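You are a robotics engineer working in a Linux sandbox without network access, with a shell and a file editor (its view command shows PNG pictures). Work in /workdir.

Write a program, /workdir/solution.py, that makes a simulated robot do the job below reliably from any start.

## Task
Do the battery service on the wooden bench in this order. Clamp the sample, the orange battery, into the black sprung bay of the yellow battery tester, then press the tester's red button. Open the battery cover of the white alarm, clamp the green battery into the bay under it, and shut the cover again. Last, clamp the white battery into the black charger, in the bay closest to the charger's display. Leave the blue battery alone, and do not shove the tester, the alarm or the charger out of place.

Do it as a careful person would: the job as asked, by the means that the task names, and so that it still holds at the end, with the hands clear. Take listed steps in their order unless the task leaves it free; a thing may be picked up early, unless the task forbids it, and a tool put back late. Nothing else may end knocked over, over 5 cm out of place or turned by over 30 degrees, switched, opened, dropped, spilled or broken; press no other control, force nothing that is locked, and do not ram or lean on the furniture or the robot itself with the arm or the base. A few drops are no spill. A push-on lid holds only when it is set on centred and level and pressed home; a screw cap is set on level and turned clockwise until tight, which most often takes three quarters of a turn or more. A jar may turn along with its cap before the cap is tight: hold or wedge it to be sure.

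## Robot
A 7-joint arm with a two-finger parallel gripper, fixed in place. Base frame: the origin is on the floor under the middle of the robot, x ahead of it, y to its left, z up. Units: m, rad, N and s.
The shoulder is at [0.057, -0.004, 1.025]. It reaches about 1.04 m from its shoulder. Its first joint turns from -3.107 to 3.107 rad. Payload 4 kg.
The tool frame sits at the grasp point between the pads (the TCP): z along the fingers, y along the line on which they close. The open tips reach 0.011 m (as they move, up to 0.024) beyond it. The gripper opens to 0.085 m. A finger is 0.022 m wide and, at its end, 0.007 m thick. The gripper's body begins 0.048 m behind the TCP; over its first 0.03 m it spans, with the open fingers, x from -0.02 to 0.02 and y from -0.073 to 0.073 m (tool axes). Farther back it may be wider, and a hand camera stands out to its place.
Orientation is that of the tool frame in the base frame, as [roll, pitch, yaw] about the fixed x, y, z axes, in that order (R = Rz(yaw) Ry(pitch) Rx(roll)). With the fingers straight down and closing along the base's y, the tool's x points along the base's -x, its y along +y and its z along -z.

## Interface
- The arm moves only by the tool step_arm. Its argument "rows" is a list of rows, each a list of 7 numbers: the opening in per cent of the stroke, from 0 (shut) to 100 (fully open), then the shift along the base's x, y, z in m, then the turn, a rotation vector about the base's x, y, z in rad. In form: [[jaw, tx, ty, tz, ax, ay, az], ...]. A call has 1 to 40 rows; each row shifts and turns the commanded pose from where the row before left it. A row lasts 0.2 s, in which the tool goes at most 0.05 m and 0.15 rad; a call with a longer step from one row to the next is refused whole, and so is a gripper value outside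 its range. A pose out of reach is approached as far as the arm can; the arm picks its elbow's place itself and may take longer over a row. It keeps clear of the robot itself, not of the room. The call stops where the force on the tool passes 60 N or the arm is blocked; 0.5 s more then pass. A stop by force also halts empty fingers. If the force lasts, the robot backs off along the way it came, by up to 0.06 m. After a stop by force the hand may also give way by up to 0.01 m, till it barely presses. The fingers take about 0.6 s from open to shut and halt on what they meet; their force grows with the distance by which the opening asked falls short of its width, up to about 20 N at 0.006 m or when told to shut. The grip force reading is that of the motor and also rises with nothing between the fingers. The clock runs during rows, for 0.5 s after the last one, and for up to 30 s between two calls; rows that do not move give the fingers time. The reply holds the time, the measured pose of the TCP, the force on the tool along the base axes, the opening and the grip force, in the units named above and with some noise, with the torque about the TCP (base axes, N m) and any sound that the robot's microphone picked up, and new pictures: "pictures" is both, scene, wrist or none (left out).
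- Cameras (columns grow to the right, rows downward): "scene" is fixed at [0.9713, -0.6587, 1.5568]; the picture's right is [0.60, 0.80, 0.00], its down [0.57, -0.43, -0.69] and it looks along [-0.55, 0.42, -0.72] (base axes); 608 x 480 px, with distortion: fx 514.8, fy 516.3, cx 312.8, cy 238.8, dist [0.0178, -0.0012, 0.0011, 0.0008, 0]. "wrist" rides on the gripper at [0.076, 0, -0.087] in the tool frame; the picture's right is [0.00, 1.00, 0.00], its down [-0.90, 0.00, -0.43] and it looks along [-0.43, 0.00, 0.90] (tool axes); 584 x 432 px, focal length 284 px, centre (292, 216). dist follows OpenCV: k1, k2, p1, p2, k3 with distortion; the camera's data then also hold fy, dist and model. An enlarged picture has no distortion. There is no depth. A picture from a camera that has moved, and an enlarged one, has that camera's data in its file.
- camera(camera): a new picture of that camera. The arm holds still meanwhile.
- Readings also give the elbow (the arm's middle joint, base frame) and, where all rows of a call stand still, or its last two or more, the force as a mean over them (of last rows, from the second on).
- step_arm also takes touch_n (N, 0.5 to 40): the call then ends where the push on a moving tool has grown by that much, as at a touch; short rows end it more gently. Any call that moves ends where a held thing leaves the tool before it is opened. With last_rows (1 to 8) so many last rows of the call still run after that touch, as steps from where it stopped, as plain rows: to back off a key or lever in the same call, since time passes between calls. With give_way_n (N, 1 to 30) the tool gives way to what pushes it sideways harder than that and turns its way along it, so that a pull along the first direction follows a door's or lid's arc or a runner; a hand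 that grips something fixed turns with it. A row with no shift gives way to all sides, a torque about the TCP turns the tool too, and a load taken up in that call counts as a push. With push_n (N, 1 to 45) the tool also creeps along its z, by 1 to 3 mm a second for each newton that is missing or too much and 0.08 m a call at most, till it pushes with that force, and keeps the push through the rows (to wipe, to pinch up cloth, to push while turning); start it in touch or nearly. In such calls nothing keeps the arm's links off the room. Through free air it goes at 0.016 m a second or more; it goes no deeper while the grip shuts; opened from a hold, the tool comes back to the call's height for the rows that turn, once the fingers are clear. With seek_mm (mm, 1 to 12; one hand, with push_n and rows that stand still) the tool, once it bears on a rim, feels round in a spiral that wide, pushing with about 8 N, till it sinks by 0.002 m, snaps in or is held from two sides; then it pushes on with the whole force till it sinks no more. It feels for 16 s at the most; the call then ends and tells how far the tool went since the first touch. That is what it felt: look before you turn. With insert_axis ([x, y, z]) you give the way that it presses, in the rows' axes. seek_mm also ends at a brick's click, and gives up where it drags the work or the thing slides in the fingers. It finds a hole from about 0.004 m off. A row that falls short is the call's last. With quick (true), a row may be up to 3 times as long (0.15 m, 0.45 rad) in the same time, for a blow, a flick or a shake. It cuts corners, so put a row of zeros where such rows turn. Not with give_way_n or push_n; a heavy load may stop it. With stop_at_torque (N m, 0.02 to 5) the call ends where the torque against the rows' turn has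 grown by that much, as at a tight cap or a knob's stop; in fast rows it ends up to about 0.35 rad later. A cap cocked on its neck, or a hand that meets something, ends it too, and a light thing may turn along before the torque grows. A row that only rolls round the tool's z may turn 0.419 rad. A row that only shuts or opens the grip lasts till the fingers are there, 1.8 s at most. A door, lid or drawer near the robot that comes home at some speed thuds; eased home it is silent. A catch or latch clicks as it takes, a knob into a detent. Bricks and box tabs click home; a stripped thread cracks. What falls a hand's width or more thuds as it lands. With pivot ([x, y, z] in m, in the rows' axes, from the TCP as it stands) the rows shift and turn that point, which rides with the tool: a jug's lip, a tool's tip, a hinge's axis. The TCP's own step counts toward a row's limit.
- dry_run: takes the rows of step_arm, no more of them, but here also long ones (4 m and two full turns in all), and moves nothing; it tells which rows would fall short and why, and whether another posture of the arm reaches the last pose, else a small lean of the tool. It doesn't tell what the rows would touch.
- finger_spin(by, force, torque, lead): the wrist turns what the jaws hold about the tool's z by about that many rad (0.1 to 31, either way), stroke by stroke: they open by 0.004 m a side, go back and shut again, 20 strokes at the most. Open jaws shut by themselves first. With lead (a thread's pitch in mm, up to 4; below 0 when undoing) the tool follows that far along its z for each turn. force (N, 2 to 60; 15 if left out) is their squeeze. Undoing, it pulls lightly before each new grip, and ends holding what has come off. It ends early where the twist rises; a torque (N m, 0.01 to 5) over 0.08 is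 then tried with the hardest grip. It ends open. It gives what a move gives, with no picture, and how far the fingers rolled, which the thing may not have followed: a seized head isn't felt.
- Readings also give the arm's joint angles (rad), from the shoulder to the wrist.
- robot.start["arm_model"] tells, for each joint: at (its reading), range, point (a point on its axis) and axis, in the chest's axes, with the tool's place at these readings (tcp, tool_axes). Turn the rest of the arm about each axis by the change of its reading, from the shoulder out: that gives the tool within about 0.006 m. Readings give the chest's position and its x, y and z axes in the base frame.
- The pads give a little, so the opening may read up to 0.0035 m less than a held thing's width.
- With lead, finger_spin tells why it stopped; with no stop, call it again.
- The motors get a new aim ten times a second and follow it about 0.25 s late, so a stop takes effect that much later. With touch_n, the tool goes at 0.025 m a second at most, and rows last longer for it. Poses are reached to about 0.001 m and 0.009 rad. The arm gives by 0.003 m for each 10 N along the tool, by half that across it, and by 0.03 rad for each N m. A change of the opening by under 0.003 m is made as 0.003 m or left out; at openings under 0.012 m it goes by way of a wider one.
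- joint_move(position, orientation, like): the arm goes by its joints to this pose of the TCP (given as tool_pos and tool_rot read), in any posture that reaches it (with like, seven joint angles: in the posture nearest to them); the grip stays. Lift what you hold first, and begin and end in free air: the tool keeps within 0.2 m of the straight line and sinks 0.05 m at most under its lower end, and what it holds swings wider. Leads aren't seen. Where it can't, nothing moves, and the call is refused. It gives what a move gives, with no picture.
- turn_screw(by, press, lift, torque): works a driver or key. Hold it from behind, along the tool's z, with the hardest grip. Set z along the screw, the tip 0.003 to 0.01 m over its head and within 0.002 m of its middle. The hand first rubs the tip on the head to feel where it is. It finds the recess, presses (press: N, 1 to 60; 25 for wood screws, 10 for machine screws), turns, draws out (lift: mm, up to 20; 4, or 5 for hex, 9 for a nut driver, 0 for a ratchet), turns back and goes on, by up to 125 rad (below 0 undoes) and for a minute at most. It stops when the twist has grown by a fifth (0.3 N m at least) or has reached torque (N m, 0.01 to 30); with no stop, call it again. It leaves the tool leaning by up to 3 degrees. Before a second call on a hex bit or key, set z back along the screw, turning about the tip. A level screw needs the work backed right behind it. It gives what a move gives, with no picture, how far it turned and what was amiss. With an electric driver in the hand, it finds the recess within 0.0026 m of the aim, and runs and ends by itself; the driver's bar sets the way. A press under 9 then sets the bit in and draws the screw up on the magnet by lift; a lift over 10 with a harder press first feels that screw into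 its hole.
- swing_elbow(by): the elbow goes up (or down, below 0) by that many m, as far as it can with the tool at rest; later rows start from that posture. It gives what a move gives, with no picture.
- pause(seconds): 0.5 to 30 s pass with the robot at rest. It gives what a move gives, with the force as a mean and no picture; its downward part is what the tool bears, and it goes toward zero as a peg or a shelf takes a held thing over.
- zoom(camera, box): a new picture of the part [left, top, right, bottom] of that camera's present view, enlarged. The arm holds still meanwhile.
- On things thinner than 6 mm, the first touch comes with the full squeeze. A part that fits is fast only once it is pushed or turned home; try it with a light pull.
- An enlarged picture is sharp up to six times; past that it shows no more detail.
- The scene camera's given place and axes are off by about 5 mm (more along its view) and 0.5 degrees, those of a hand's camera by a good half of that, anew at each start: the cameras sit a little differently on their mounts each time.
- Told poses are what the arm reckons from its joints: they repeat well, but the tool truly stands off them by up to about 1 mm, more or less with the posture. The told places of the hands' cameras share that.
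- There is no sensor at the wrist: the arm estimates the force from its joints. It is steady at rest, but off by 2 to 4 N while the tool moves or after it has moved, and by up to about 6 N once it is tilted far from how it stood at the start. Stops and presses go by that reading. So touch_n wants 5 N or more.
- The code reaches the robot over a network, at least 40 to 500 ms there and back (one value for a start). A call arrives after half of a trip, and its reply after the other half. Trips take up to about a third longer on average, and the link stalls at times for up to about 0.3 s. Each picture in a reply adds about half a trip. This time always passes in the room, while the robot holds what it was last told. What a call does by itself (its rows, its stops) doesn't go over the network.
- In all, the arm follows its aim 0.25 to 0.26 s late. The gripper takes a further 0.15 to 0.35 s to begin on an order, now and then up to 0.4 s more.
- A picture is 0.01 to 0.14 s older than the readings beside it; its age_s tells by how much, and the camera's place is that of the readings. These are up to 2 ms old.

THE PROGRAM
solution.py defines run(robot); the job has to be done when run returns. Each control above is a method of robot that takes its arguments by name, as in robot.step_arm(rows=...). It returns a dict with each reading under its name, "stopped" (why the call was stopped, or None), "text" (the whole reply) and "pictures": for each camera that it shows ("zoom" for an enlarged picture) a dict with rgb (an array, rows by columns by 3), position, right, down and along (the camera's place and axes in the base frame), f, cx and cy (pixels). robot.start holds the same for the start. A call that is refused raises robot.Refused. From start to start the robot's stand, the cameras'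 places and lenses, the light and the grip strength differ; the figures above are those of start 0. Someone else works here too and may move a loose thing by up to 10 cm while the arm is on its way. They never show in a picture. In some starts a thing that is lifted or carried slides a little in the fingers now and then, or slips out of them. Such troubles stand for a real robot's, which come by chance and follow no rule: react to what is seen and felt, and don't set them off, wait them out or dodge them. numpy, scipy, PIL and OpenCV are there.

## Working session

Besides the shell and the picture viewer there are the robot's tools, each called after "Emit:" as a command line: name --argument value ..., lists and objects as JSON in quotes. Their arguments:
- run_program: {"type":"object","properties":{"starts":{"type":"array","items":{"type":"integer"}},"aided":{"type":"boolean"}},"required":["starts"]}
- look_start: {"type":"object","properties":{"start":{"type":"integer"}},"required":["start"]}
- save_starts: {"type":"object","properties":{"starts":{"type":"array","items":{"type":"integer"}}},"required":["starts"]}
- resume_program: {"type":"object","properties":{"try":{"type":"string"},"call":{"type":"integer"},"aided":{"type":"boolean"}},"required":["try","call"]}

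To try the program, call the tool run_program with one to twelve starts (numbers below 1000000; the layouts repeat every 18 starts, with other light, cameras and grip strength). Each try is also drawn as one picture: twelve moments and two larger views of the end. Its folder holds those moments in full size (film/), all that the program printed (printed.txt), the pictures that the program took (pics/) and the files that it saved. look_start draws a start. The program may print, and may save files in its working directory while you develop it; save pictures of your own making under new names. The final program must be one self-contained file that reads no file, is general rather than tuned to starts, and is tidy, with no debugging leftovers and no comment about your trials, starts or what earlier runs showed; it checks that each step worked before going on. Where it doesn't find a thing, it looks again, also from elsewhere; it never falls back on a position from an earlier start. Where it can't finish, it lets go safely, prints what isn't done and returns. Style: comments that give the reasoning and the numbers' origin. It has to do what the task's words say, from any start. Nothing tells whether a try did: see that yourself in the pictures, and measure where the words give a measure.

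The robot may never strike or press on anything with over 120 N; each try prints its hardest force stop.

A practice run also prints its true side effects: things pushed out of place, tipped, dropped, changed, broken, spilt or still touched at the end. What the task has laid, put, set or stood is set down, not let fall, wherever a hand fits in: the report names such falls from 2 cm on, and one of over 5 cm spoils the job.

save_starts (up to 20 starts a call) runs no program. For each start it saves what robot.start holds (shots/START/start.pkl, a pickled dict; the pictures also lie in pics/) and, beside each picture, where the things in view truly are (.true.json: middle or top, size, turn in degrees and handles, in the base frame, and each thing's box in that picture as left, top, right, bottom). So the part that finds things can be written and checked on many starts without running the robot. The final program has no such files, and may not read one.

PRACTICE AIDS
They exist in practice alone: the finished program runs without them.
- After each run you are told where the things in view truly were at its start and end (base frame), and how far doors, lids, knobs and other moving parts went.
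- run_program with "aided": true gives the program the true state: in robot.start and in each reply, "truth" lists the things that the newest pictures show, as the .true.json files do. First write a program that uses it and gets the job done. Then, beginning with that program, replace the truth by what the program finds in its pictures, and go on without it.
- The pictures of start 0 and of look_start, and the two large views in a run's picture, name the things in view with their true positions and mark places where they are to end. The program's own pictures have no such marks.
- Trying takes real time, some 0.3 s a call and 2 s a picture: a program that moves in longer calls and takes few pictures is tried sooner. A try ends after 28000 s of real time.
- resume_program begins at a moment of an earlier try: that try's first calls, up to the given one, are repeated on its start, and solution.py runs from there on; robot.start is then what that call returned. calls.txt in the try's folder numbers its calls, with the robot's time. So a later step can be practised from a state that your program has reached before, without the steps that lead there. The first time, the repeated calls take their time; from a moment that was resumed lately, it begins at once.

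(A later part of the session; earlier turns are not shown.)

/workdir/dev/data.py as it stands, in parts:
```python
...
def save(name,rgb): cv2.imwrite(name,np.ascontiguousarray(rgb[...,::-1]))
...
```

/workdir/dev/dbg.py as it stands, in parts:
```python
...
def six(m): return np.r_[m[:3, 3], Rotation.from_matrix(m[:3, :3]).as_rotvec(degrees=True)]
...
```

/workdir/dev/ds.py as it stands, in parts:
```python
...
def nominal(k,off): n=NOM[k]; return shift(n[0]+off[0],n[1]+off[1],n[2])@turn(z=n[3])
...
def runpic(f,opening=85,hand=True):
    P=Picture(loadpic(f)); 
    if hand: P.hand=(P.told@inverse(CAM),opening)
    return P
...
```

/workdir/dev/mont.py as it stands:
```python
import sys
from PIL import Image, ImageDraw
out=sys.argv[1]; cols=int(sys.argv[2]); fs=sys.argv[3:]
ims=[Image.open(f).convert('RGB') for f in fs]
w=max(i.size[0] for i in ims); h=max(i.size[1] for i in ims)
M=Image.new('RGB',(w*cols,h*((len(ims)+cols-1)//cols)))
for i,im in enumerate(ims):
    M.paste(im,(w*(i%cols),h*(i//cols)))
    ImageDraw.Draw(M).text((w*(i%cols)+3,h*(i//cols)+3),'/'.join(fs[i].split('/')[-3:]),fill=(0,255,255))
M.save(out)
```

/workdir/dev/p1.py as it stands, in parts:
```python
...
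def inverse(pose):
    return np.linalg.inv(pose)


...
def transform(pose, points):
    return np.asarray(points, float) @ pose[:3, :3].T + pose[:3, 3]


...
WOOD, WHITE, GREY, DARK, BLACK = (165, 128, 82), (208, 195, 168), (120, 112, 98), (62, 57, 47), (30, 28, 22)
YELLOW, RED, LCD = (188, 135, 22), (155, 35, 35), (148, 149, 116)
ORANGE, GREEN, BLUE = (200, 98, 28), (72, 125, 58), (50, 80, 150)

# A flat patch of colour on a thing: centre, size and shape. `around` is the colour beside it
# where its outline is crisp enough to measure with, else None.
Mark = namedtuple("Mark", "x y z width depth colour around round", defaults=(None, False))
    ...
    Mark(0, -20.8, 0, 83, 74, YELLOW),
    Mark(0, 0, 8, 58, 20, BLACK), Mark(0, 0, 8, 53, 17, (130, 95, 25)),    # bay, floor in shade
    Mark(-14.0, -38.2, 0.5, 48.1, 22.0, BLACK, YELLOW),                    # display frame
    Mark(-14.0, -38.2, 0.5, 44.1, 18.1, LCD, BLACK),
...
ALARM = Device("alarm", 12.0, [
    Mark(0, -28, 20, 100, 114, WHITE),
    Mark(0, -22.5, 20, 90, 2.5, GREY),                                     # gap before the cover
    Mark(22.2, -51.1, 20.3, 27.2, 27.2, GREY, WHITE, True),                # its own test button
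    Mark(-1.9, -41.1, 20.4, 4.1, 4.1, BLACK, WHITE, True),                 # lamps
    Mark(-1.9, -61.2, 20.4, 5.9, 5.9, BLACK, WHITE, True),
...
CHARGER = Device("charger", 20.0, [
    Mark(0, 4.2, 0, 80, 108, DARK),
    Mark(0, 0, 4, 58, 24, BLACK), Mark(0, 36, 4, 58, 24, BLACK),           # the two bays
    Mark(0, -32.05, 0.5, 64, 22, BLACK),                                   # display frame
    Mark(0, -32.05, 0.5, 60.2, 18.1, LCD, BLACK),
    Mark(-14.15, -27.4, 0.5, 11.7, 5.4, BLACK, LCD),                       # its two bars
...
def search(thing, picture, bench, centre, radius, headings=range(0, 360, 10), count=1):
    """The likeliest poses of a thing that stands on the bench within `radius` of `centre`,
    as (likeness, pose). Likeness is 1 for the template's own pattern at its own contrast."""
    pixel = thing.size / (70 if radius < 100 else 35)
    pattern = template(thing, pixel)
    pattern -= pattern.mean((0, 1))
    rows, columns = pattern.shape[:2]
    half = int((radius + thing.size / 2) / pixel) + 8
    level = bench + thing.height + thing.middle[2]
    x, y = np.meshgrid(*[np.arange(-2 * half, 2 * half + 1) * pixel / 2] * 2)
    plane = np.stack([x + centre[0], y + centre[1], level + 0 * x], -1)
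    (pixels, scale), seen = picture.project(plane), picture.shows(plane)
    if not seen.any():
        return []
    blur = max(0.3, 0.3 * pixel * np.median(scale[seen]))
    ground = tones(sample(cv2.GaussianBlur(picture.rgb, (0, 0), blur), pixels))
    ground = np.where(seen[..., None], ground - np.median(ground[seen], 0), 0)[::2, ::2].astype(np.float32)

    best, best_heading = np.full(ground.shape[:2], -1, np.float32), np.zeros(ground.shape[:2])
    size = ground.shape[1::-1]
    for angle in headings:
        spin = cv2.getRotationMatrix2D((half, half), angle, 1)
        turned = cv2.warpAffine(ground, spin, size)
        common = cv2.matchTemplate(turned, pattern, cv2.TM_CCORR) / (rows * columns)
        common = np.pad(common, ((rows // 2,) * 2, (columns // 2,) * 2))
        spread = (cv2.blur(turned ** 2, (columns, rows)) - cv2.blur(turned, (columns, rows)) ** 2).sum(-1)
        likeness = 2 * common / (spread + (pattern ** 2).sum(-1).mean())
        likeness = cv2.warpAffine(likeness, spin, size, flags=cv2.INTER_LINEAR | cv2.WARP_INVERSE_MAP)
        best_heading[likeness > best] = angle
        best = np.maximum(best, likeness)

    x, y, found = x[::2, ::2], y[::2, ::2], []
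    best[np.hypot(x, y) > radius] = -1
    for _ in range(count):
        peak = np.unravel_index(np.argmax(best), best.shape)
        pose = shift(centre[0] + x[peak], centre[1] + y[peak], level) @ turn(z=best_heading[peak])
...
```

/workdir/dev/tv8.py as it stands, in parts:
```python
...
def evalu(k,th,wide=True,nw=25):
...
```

View /tmp/b.png

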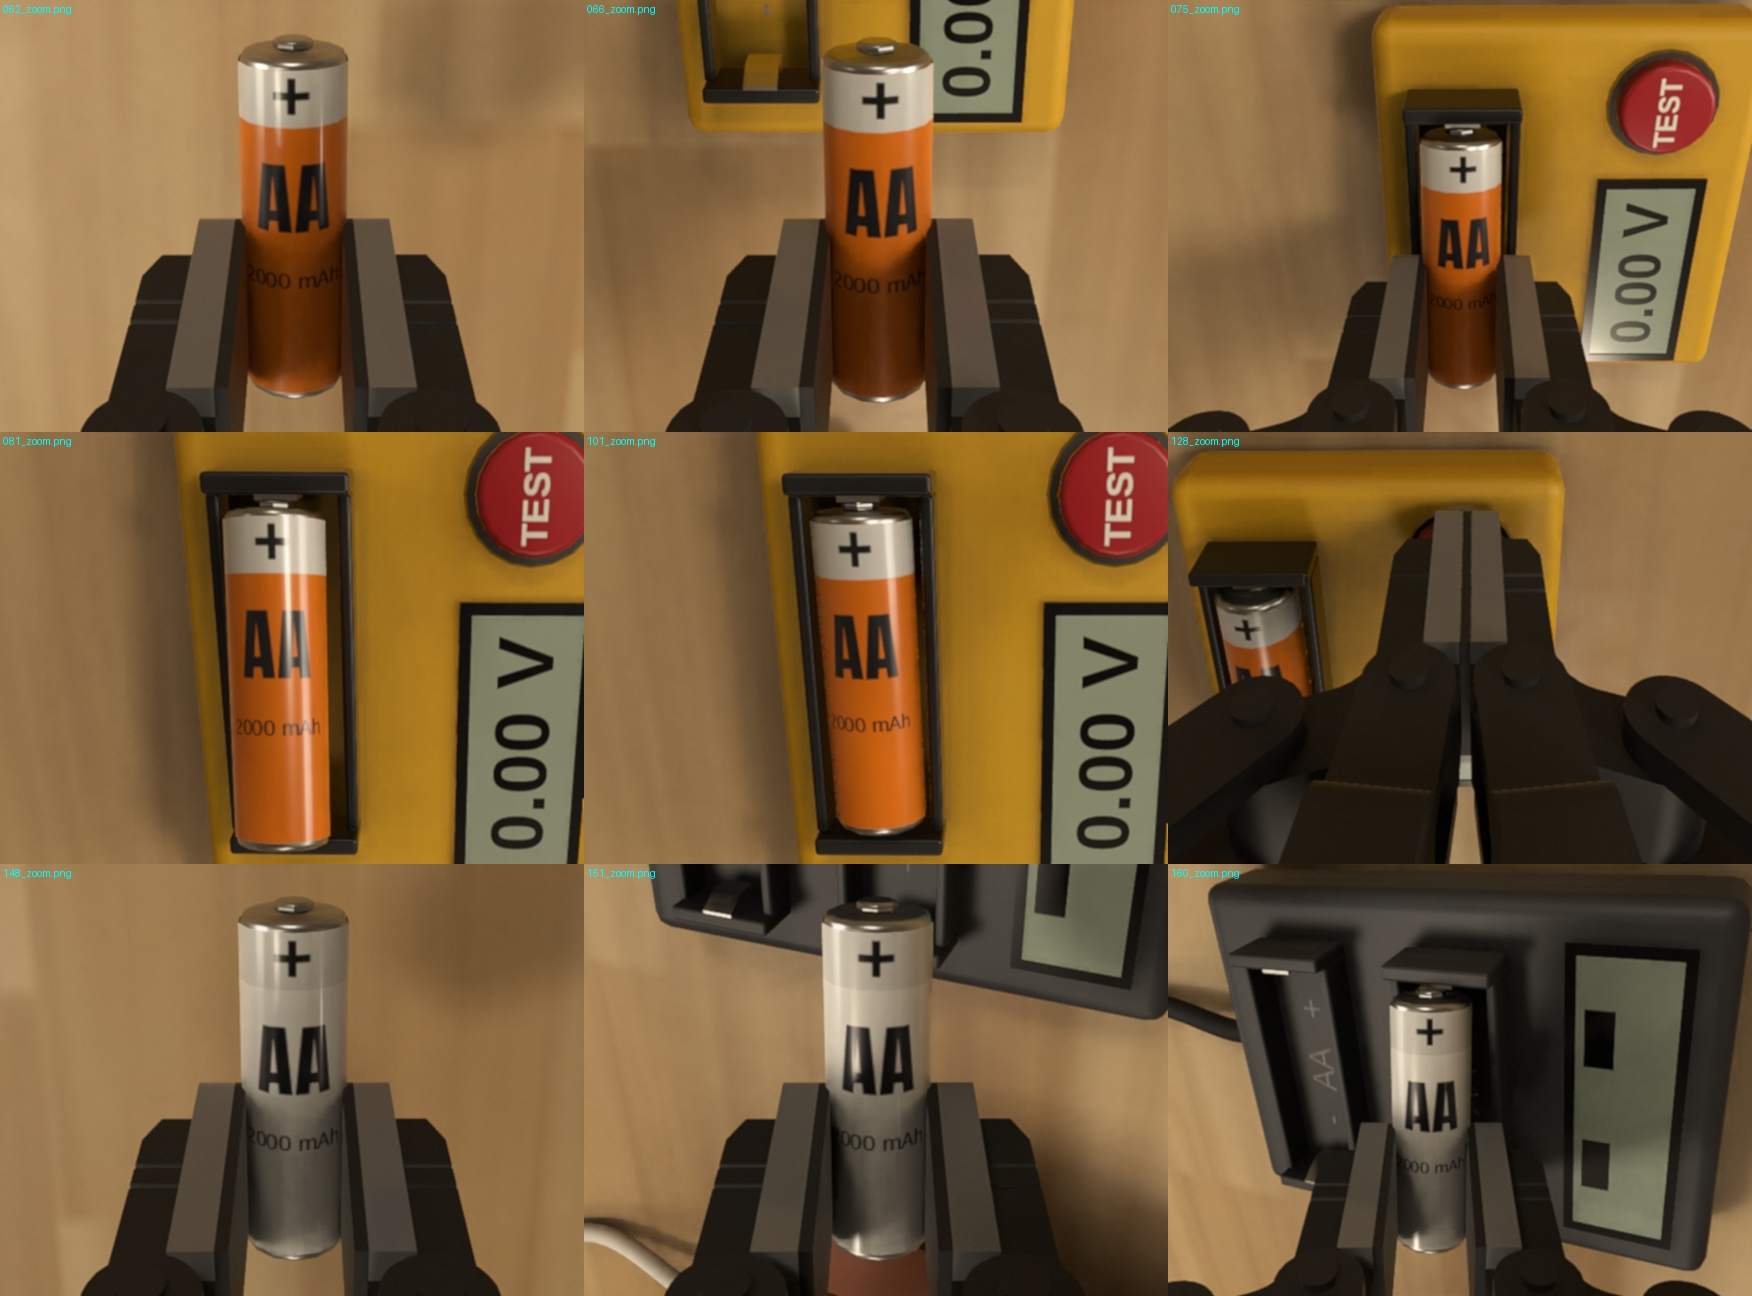

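```bash
cd /workdir/runs; grep -n "def run" 007_start0/solution.py 006_start0/solution.py; sed -n '/def run/,$p' 007_start0/solution.py | cut -c1-220 | head -90; ls 007_start0/pics | grep png | tr '\n' ' '
```

```text
007_start0/solution.py:122:def run(robot):
006_start0/solution.py:151:def run(robot):
def run(robot):
    a = Arm2(robot); a.jaw=42
    bay=np.array([0.454,-0.520,0.862])
    def tr():
        r=robot.camera(camera='scene'); print([t['now'] for t in r['truth'] if t['name']=='alarm battery cover'])
    brief(a); tr()
    for i in range(16):
        a.to(a.cp-[0,0,0.0015]); brief(a); tr()
        if a.last['force'][2]>25: break
    szoom(a,bay)
    for i in range(8):
        a.to(a.cp+[0,0,0.004]); brief(a); tr()
    szoom(a,bay)
108_scene.png 110_scene.png 112_scene.png 114_scene.png 116_scene.png 118_scene.png 120_scene.png 122_scene.png 124_scene.png 126_scene.png 128_scene.png 130_scene.png 132_scene.png 134_scene.png 136_scene.png 138_scene.png 140_scene.png 141_scene.png 142_zoom.png 144_scene.png 146_scene.png 148_scene.png 150_scene.png 152_scene.png 154_scene.png 156_scene.png 158_scene.png 159_scene.png 160_zoom.png 
```

```bash
cd /workdir/runs; sed -n '118,$p' 006_start0/solution.py | cut -c1-240; grep -n "def open_\|def cover\|def close" */solution.py | head; ls 006_start0/pics | grep png | tr '\n' ' '; cut -c1-170 006_start0/printed.txt | sed -n '1,200p' | grep -i -n "cover\|click\|open" | head -30
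```

```text
        for th in np.arange(0,40,1.0):
            R=Rf(D(th)); w=np.array(t)-0.334*R[:,2]
            if np.linalg.norm(w-[0.06,0,1.025])<0.722: return D(th)

def pick(a, bat, yaw):
    R = tool_R(yaw)
    a.to([*a.cp[:2],0.97]); a.to([*bat[:2],0.97], tool_R(D(-45)), jaw=36); a.tip(bat+[0,0,0.04],R)
    a.tip(bat-[0,0,0.0042],R); a.to(a.cp,jaw=0); brief(a,'grip'); zoom(a,bat,3)
    a.to(a.cp+[0,0,0.045]); a.to(a.cp, tool_R(D(-45)))
    return R.T@(bat-(bat-[0,0,0.0042]-TIP*R[:,2]))
def insert(a, bay, yaw, inhand, roll, tilt=D(10)):
    B = rz(yaw)
    R = B@rx(roll)@ry(tilt)@DOWN
    def at(x,z): return bay+B@[x,0,z]-R@inhand
    a.to(at(-0.002,0.045),R); zoom(a,bay+[0,0,0.02],2)
    a.to(at(-0.002,0.024),R); zoom(a,bay+[0,0,0.01],2); szoom(a,bay); brief(a,'hover'); f0=a.last['force'][2]
    for z in np.arange(0.023,0.008,-0.001):
        a.to(at(-0.002,z),R); brief(a,f'down {z:.3f}')
        if a.last['force'][2]-f0>5: break
    z=(a.p+R@inhand-bay)[2]; print('touch at',z)
    a.to(at(-0.002,z+0.001),R); brief(a); zoom(a,bay+[0,0,0.01],3); szoom(a,bay)
    a.to(at(0.0005,z+0.001),R,dl=0.001); brief(a,'slid'); zoom(a,bay+[0,0,0.01],3)
    a.to(a.cp,jaw=22); brief(a,'open');  szoom(a,bay)
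    a.to(a.cp-0.03*R[:,2]); zoom(a,bay+[0,0,0.01],3); szoom(a,bay)
    R = B@rx(roll)@DOWN
    def top(z): return bay+B@[-0.008,0,z]-0.00715*R[:,2]+ (B@rx(roll)@[0,0.002*(roll>0.1),0])
    a.tip(top(0.03),R,jaw=0); a.tip(top(0.018),R); brief(a); f0=a.last['force'][2]
    for z in np.arange(0.016,-0.01,-0.002):
        a.tip(top(z),R); brief(a,f'press {z:.3f} {(a.p+(TIP+0.00715)*R[:,2]-bay)[2]:.4f}')
        if a.last['force'][2]-f0>22: break
    szoom(a,bay)
    a.tip(top(0.06),R); a.to(a.cp,jaw=60); zoom(a,bay+[0,0,0.01],2); szoom(a,bay)

def run(robot):
    a = Arm2(robot); kin = Kin(robot.start)
    jmove(a, kin, [0.42,-0.35,1.05], tool_R(D(-45))); a.sync()
    bay=np.array([0.457,-0.5207,0.862]); B=rz(D(-135))
    W=lambda x,y,z: bay+B@[x,y,z]
    P=W(0,0.0297,0.018); u=-B[:,0]
    def arc(r,ang,off=0):   # point on the cover: r from hinge, off above hinge plane
        return P+B@rx(-ang)@[0,-r,off]
    R=tool_R(D(-45),D(50))
    tcp=arc(0.0467,0,0.006)-TIP*R[:,2]+0.011*R[:,0]
    a.to(tcp+[0,0,0.03],R,jaw=42); a.to(tcp); a.to(tcp,jaw=0); brief(a,'tab')
    a.path([(P+Rot.from_rotvec(u*D(t)).apply(tcp-P), Rot.from_rotvec(u*D(t)).as_matrix()@R) for t in np.arange(2.5,50.1,2.5)]); brief(a,'50'); a.show()
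    a.to(a.cp,jaw=42); a.to(a.cp+[0,0,0.02]); szoom(a,bay)
    R=tool_R(D(-45),D(50))
    cor=lambda ang: arc(0.043,ang,0.0)-TIP*R[:,2]-0.011*R[:,0]
    a.to(cor(D(37))-0.035*R[:,2]+[0,0,0.03],R); zoom(a,bay,2)
    a.to(cor(D(37))-0.035*R[:,2],jaw=0); a.to(cor(D(37))); szoom(a,bay)
    a.path([(cor(D(t)),R) for t in np.arange(40,90.1,5)]); brief(a,'90'); szoom(a,bay)
    for t in (95,100,103,106):
        a.to(cor(D(t))); brief(a,str(t))
    szoom(a,bay)
    a.to(a.cp-0.04*R[:,2]); a.to(W(0,-0.03,0.09),tool_R(D(-45),D(25.5)),jaw=100); zoom(a,bay,2); zoom(a,bay,3.5)
    ih=pick(a,np.array([0.364,-0.3288,0.8572]),D(45))
    a.to(W(0,-0.02,0.085),tool_R(D(-135)))
    insert(a,bay,D(-135),ih,D(5))
    # close
    R=tool_R(D(-45),D(10))
    a.to(a.cp+[0,0,0.04]); 
    low=lambda pt: pt-TIP*R[:,2]+0.011*R[:,0]
    a.to(low(arc(0.052,D(105),0.004))+[0,0,0.03],R,jaw=42); a.show()
    edge=lambda ang: low(arc(0.052,ang,0.004)+0.009*R[:,2])
    a.to(edge(D(115))+[0,0,0.02]); a.to(edge(D(115))); a.show(); szoom(a,bay)
    a.path([(edge(D(t)),R) for t in np.arange(110,79,-5)]); brief(a,'80'); szoom(a,bay)
    a.path([(low(arc(0.043,D(t),0.004)),R) for t in np.arange(75,9,-5)]); brief(a,'10'); szoom(a,bay)
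    for t in (7,5,3,1,-1,-3,-5,-7):
        a.to(low(arc(0.043,D(t),0.004))); brief(a,f'shut {t}')
        if a.last['force'][2]>15: break
    a.to(a.cp+[0,0,0.07],jaw=42); zoom(a,bay,2)
    ih=pick(a,np.array([0.442,-0.1947,0.8572]),D(-135))
    bay=np.array([0.7495,-0.4457,0.870])
    insert(a,bay,D(-135),ih,D(24)); a.show()
000_scene.png 000_wrist.png 010_zoom.png 012_zoom.png 016_zoom.png 018_zoom.png 024_zoom.png 027_zoom.png 028_zoom.png 036_zoom.png 042_zoom.png 045_zoom.png 046_zoom.png 060_zoom.png 061_zoom.png 064_zoom.png 066_zoom.png 068_zoom.png 069_zoom.png 087_zoom.png 091_zoom.png 092_zoom.png 098_zoom.png 100_zoom.png 103_zoom.png 114_zoom.png 122_zoom.png 127_zoom.png 129_zoom.png 130_zoom.png 147_zoom.png 148_zoom.png 151_zoom.png 153_zoom.png 155_zoom.png 156_zoom.png 174_zoom.png 177_zoom.png 178_zoom.png 29:open 64.8 p [0.4525, -0.5229, 0.8963] F [2.5, -0.1, 2.6] T [-0.03, 0.23, 0.22] w 0.0187 0.1 
77:open 134.1 p [0.7403, -0.444, 0.9027] F [0.7, 0.0, 3.1] T [0.05, -0.03, 0.1] w 0.0185 0.1 
```

```bash
cd /workdir/runs/006_start0; cut -c1-130 printed.txt | head -58; python /workdir/dev/mont.py /tmp/b.png 4 pics/{010,012,016,018,024,027,028,045,061,066,068,092}_zoom.png; python -c "
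from PIL import Image; i=Image.open('/tmp/b.png'); i.resize((i.size[0]*3//4,i.size[1]*3//4),Image.LANCZOS).save('/tmp/b.png')"
```

```text
jmove [ 0.42 -0.35  1.05] [-0.77  0.47 -0.    1.23 -0.    1.44 -0.01] 0.0
jm t 8.3 p [0.42, -0.3503, 1.0504] r [-3.138, 0.0, -0.787] F [1.4, -0.2, 0.1] T [0.26, 0.26, 0.09] w 0.0853 ff 0.0 q [-0.782, 0.47
tab 12.8 p [0.4367, -0.5, 0.9097] F [0.5, 0.9, 0.6] T [0.04, -0.07, 0.14] w 0.024 19.8 
     TEXT ['mean force: [0.59, 0.57, 0.39]']
50 17.4 p [0.468, -0.5313, 0.9436] F [0.7, 2.0, -0.9] T [-0.43, 0.13, 0.2] w 0.024 20.3 
 t 17.4 p [0.468, -0.5313, 0.9436] r [3.138, 0.002, -0.786] F [0.7, 2.0, -0.9] T [-0.43, 0.13, 0.2] w 0.024 ff 20.3 q [-0.895, 1.0
90 27.4 p [0.4599, -0.524, 0.93] F [0.4, 0.6, 0.2] T [-0.03, 0.19, -0.03] w 0.0 14.4 
95 28.3 p [0.4634, -0.5261, 0.9302] F [-0.4, 0.7, 0.1] T [0.01, 0.05, 0.22] w 0.0 10.4 
100 29.1 p [0.4652, -0.5287, 0.9292] F [-0.7, 1.1, -0.8] T [-0.17, -0.02, 0.24] w 0.0 14.4 
103 29.9 p [0.467, -0.5303, 0.929] F [-0.9, 0.8, -0.6] T [-0.16, -0.05, 0.2] w 0.0 14.7 
106 30.6 p [0.4681, -0.532, 0.9277] F [0.3, 1.1, -0.7] T [-0.17, 0.16, 0.09] w 0.0 14.2 
grip 42.1 p [0.3637, -0.3287, 0.8763] F [-0.2, 0.2, 0.1] T [0.13, -0.02, 0.12] w 0.0145 19.9 
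     TEXT ['mean force: [0.01, 0.29, 0.02]']
hover 52.2 p [0.4544, -0.5204, 0.9044] F [1.3, -1.5, -2.0] T [0.46, 0.24, 0.27] w 0.014 20.2 
down 0.023 53.2 p [0.4541, -0.5204, 0.9031] F [0.9, -1.7, -1.3] T [0.35, 0.21, 0.21] w 0.014 19.9 
down 0.022 54.0 p [0.4544, -0.5204, 0.9019] F [1.3, -1.3, -1.2] T [0.09, 0.3, 0.05] w 0.014 19.3 
down 0.021 54.7 p [0.4542, -0.5204, 0.9008] F [0.9, -1.4, -1.6] T [0.08, 0.2, 0.09] w 0.014 19.5 
down 0.020 55.5 p [0.4542, -0.5204, 0.9009] F [0.9, -1.4, -1.5] T [0.09, 0.19, 0.11] w 0.014 19.8 
down 0.019 56.3 p [0.4541, -0.5202, 0.8994] F [1.2, -1.4, -1.0] T [0.19, 0.05, 0.04] w 0.014 20.2 
down 0.018 57.1 p [0.4543, -0.5204, 0.8981] F [1.4, -1.4, -1.2] T [0.11, 0.08, 0.09] w 0.014 19.7 
down 0.017 57.9 p [0.4542, -0.5204, 0.897] F [2.2, -1.3, -1.7] T [0.06, 0.38, 0.21] w 0.014 20.3 
down 0.016 58.7 p [0.4544, -0.5204, 0.8962] F [1.1, -0.6, 0.8] T [0.13, 0.34, 0.14] w 0.014 19.5 
down 0.015 59.5 p [0.4544, -0.5204, 0.8962] F [1.3, -0.9, 1.1] T [0.1, 0.33, 0.15] w 0.014 19.9 
down 0.014 60.2 p [0.4544, -0.5204, 0.896] F [1.3, -1.0, 2.4] T [0.17, 0.36, 0.13] w 0.014 20.0 
down 0.013 61.0 p [0.4544, -0.5205, 0.8958] F [1.3, -0.6, 3.8] T [0.19, 0.4, 0.11] w 0.014 19.7 
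touch at 0.013884476677534785
 61.8 p [0.4544, -0.5205, 0.8957] F [1.3, -1.3, 1.6] T [0.17, 0.31, 0.13] w 0.014 20.3 
slid 63.2 p [0.4531, -0.5217, 0.8962] F [2.0, 0.3, 2.0] T [0.01, 0.2, 0.23] w 0.014 20.0 
open 64.8 p [0.4525, -0.5229, 0.8963] F [2.5, -0.1, 2.6] T [-0.03, 0.23, 0.22] w 0.0187 0.1 
     TEXT ['mean force: [2.37, 0.06, 2.49]']
 67.8 p [0.4601, -0.5133, 0.9097] F [0.2, 0.8, -0.3] T [0.08, 0.03, 0.24] w 0.0 16.0 
press 0.016 0.0159 68.6 p [0.4601, -0.5133, 0.9094] F [0.4, 0.7, 2.6] T [0.21, 0.05, 0.15] w 0.0 16.1 
press 0.014 0.0156 69.4 p [0.4605, -0.5135, 0.9091] F [0.0, 0.9, 4.6] T [0.26, 0.06, 0.17] w 0.0 16.6 
press 0.012 0.0142 70.2 p [0.4607, -0.5135, 0.9077] F [-0.6, 0.9, 4.5] T [0.27, -0.01, 0.14] w 0.0 16.3 
press 0.010 0.0127 71.0 p [0.4608, -0.5134, 0.9062] F [0.6, 0.5, 5.4] T [0.08, 0.14, 0.15] w 0.0 16.4 
press 0.008 0.0105 71.8 p [0.4611, -0.5129, 0.904] F [1.0, -0.4, 4.6] T [-0.04, -0.08, 0.14] w 0.0 15.9 
press 0.006 0.0077 72.5 p [0.4612, -0.5128, 0.9012] F [0.7, 0.3, 3.5] T [0.06, 0.07, 0.19] w 0.0 15.9 
press 0.004 0.0075 73.3 p [0.4613, -0.5129, 0.901] F [-0.7, 2.0, 5.6] T [0.02, 0.15, 0.18] w 0.0 16.2 
press 0.002 0.0068 74.1 p [0.4614, -0.5129, 0.9003] F [-0.3, 1.8, 7.5] T [0.02, 0.14, 0.19] w 0.0 16.4 
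press 0.000 0.0065 74.9 p [0.4615, -0.513, 0.9] F [-1.1, 2.3, 9.0] T [0.11, 0.09, 0.18] w 0.0 16.2 
press -0.002 0.0064 75.7 p [0.4615, -0.5131, 0.8999] F [-1.6, 3.1, 11.8] T [0.14, 0.1, 0.18] w 0.0 16.4 
press -0.004 0.0064 76.5 p [0.4616, -0.5133, 0.8999] F [-1.8, 3.6, 14.3] T [0.17, 0.1, 0.16] w 0.0 16.4 
press -0.006 0.0062 77.3 p [0.4622, -0.5139, 0.8997] F [-1.0, 3.6, 16.5] T [0.1, 0.15, 0.21] w 0.0 16.1 
press -0.008 0.0061 78.0 p [0.4627, -0.5144, 0.8996] F [-0.1, 3.0, 18.8] T [0.06, 0.22, 0.2] w 0.0 16.9 
 t 85.4 p [0.4937, -0.5597, 0.9827] r [3.136, -0.173, -0.78] F [-1.0, 0.2, -0.9] T [-0.01, 0.01, 0.27] w 0.0355 ff 0.0 q [-0.852, 
 t 87.2 p [0.5006, -0.5665, 0.9408] r [3.138, -0.174, -0.782] F [1.4, 0.4, -0.2] T [-0.15, 0.48, 0.18] w 0.0355 ff 0.0 q [-0.846, 
80 89.3 p [0.4792, -0.5443, 0.9472] F [0.3, 0.3, -0.3] T [0.12, 0.12, 0.1] w 0.0355 0.0 
10 92.8 p [0.4526, -0.5181, 0.9156] F [0.7, 1.5, 0.5] T [-0.03, 0.1, 0.22] w 0.0355 0.0 
shut 7 93.7 p [0.4516, -0.5174, 0.9137] F [0.4, 0.9, 0.3] T [-0.19, 0.01, 0.11] w 0.0355 0.0 
shut 5 94.5 p [0.4517, -0.5179, 0.9114] F [0.7, 1.1, 0.3] T [-0.23, 0.1, 0.28] w 0.0355 0.0 
shut 3 95.3 p [0.4511, -0.5172, 0.9106] F [1.0, 0.5, 0.1] T [-0.05, 0.12, 0.05] w 0.0355 0.2 
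shut 1 96.1 p [0.451, -0.5172, 0.9103] F [0.6, 0.9, 1.0] T [-0.05, 0.08, 0.07] w 0.0355 0.2 
shut -1 96.9 p [0.4509, -0.5173, 0.9099] F [0.3, 1.7, 4.0] T [0.0, 0.14, 0.08] w 0.0355 0.1 
shut -3 97.6 p [0.4509, -0.5173, 0.9098] F [-0.1, 2.1, 5.7] T [0.02, 0.15, 0.09] w 0.0355 0.5 
shut -5 98.4 p [0.4509, -0.5173, 0.9096] F [-0.4, 2.6, 7.0] T [0.02, 0.17, 0.07] w 0.0355 0.5 
shut -7 99.2 p [0.451, -0.5174, 0.9095] F [-0.6, 3.0, 8.1] T [0.03, 0.19, 0.08] w 0.0355 0.6 
grip 109.9 p [0.441, -0.1958, 0.8749] F [0.6, 0.7, 0.3] T [-0.1, 0.15, 0.11] w 0.0145 19.9 
     TEXT ['mean force: [0.64, 0.95, 0.2]']
```

View /tmp/b.png

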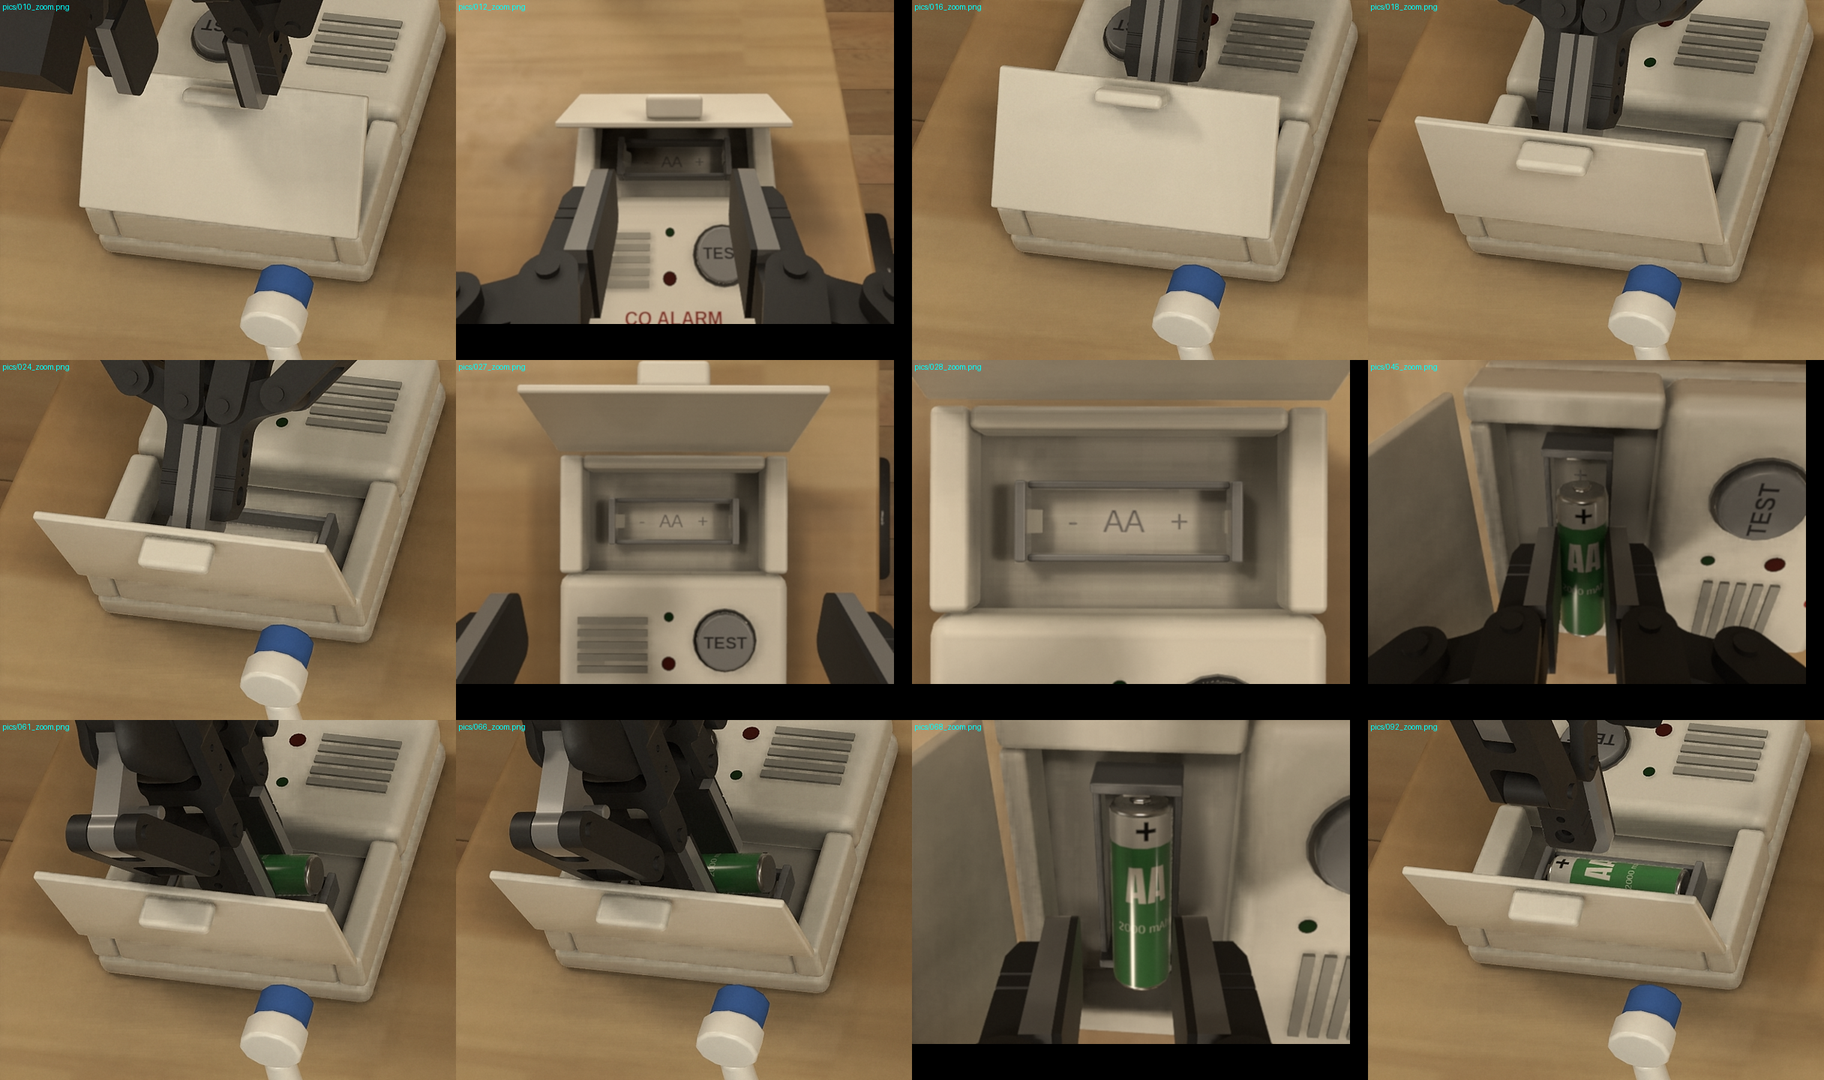

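```bash
cd /workdir/dev; python - <<'E'
s=open('p1.py').read()
s=s.replace('''# A flat patch of colour on a thing: centre, size and shape. `around` is the colour beside it
# where its outline is crisp enough to measure with, else None.''','''ANY = (np.nan,) * 3  # for places whose look changes during the job

# A flat patch of colour on a thing: centre, size and shape. `around` is the colour beside it
# where its outline is crisp enough to measure with, else None.''').replace("(50, 80, 150)\n\nANY","(50, 80, 150)\nANY")
s=s.replace('''    Mark(0, 0, 8, 58, 20, BLACK), Mark(0, 0, 8, 53, 17, (130, 95, 25)),    # bay, floor in shade
''','''    Mark(0, 0, 8, 58, 20, BLACK), Mark(0, 0, 8, 53, 17, ANY),              # bay
''')
s=s.replace('''    Mark(0, -22.5, 20, 90, 2.5, GREY),                                     # gap before the cover
''','''    Mark(0, 10, 20, 90, 68, ANY),                                          # cover or compartment
''')
s=s.replace('''    Mark(0, 0, 4, 58, 24, BLACK), Mark(0, 36, 4, 58, 24, BLACK),           # the two bays
''','''    Mark(0, 0, 4, 58, 28, ANY), Mark(0, 36, 4, 58, 24, BLACK),             # the two bays
''')
s=s.replace('''    pattern -= pattern.mean((0, 1))
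    rows, columns = pattern.shape[:2]
''','''    weights = np.isfinite(pattern[..., 0]) / np.float32(np.isfinite(pattern[..., 0]).sum())
    pattern = np.nan_to_num(pattern - np.nanmean(pattern, (0, 1)))
    contrast = (weights * (pattern ** 2).sum(-1)).sum()
''')
s=s.replace('''        turned = cv2.warpAffine(ground, spin, size)
        common = cv2.matchTemplate(turned, pattern, cv2.TM_CCORR) / (rows * columns)
        common = np.pad(common, ((rows // 2,) * 2, (columns // 2,) * 2))
        spread = (cv2.blur(turned ** 2, (columns, rows)) - cv2.blur(turned, (columns, rows)) ** 2).sum(-1)
        likeness = 2 * common / (spread + (pattern ** 2).sum(-1).mean())
''','''        layers = cv2.split(cv2.warpAffine(ground, spin, size))
        common = sum(cv2.filter2D(layer, -1, weights * pattern[..., i]) for i, layer in enumerate(layers))
        spread = cv2.filter2D(sum(layer ** 2 for layer in layers), -1, weights) \\
            - sum(cv2.filter2D(layer, -1, weights) ** 2 for layer in layers)
        likeness = 2 * common / (spread + contrast)
''')
open('p1.py','w').write(s)
E
cat > tv10.py <<'E'
from tv8 import *
for k,th in TH.items(): t0=time.time(); evalu(k,th); print(round(time.time()-t0))
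for f in ('165','171','177'):
    P=runpic(f'../runs/012_start0/pics/{f}_zoom.png',18); t=nominal('charger',(0,0)); l,p=search(CHARGER,P,850,transform(t,CHARGER.middle),25)[0]; print(l,six(inverse(t)@p))
for f in ('027','012'):
    P=runpic(f'../runs/006_start0/pics/{f}_zoom.png',85); t=nominal('alarm',(0,0)); l,p=search(ALARM,P,850,transform(t,ALARM.middle),25)[0]; print(l,six(inverse(t)@p))
E
python tv10.py
```

```text
tester wide [(0, 9, '../runs/009_start13/pics/070_wrist.png'), (0.48, 0), (0.58, 0), (0.6, 0), (0.67, 0), (0.71, 0)] zoom [0.61, 0.65, 0.67, 0.67] 0.7 false [0.33, 0.27, 0.26, 0.26, 0.25]
33
alarm wide [(0.68, 0), (0.72, 0), (0.73, 0), (0.73, 0), (0.73, 0), (0.74, 0)] zoom [0.68, 0.71, 0.71, 0.73] 0.75 false [0.52, 0.51, 0.4, 0.38, 0.37]
30
charger wide [(0.6, 0), (0.62, 0), (0.64, 0), (0.68, 0)] zoom [0.57, 0.58, 0.61, 0.63] 0.65 false [0.63, 0.6, 0.6, 0.59, 0.59]
20
orange wide [(0.61, 0), (0.62, 0), (0.63, 0), (0.63, 0), (0.67, 0), (0.67, 0)] zoom [0.54, 0.58, 0.59, 0.59] 0.73 false [0.53, 0.51, 0.51, 0.5, 0.5]
129
green wide [(0.69, 0), (0.75, 0), (0.76, 0), (0.77, 0), (0.78, 0), (0.78, 0)] zoom [0.75, 0.76, 0.78, 0.78] 0.81 false [0.71, 0.67, 0.66, 0.64, 0.63]
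102
white wide [(0.6, 1), (0.77, 0), (0.77, 0), (0.79, 0), (0.8, 0), (0.81, 0)] zoom [0.69, 0.74, 0.74, 0.74] 0.775 false [0.65, 0.64, 0.64, 0.62, 0.62]
117
0.5271176099777222 [-3.71  1.37  0.    0.    0.    5.  ]
0.6072667241096497 [-1.72  1.37  0.    0.    0.   -5.  ]
0.5548602342605591 [-1.72  1.37  0.    0.    0.   -5.  ]
0.4919992685317993 [ 2.44  2.96  0.    0.    0.   -5.  ]
0.3407526910305023 [ -7.04 -51.3    0.     0.     0.   175.  ]
```

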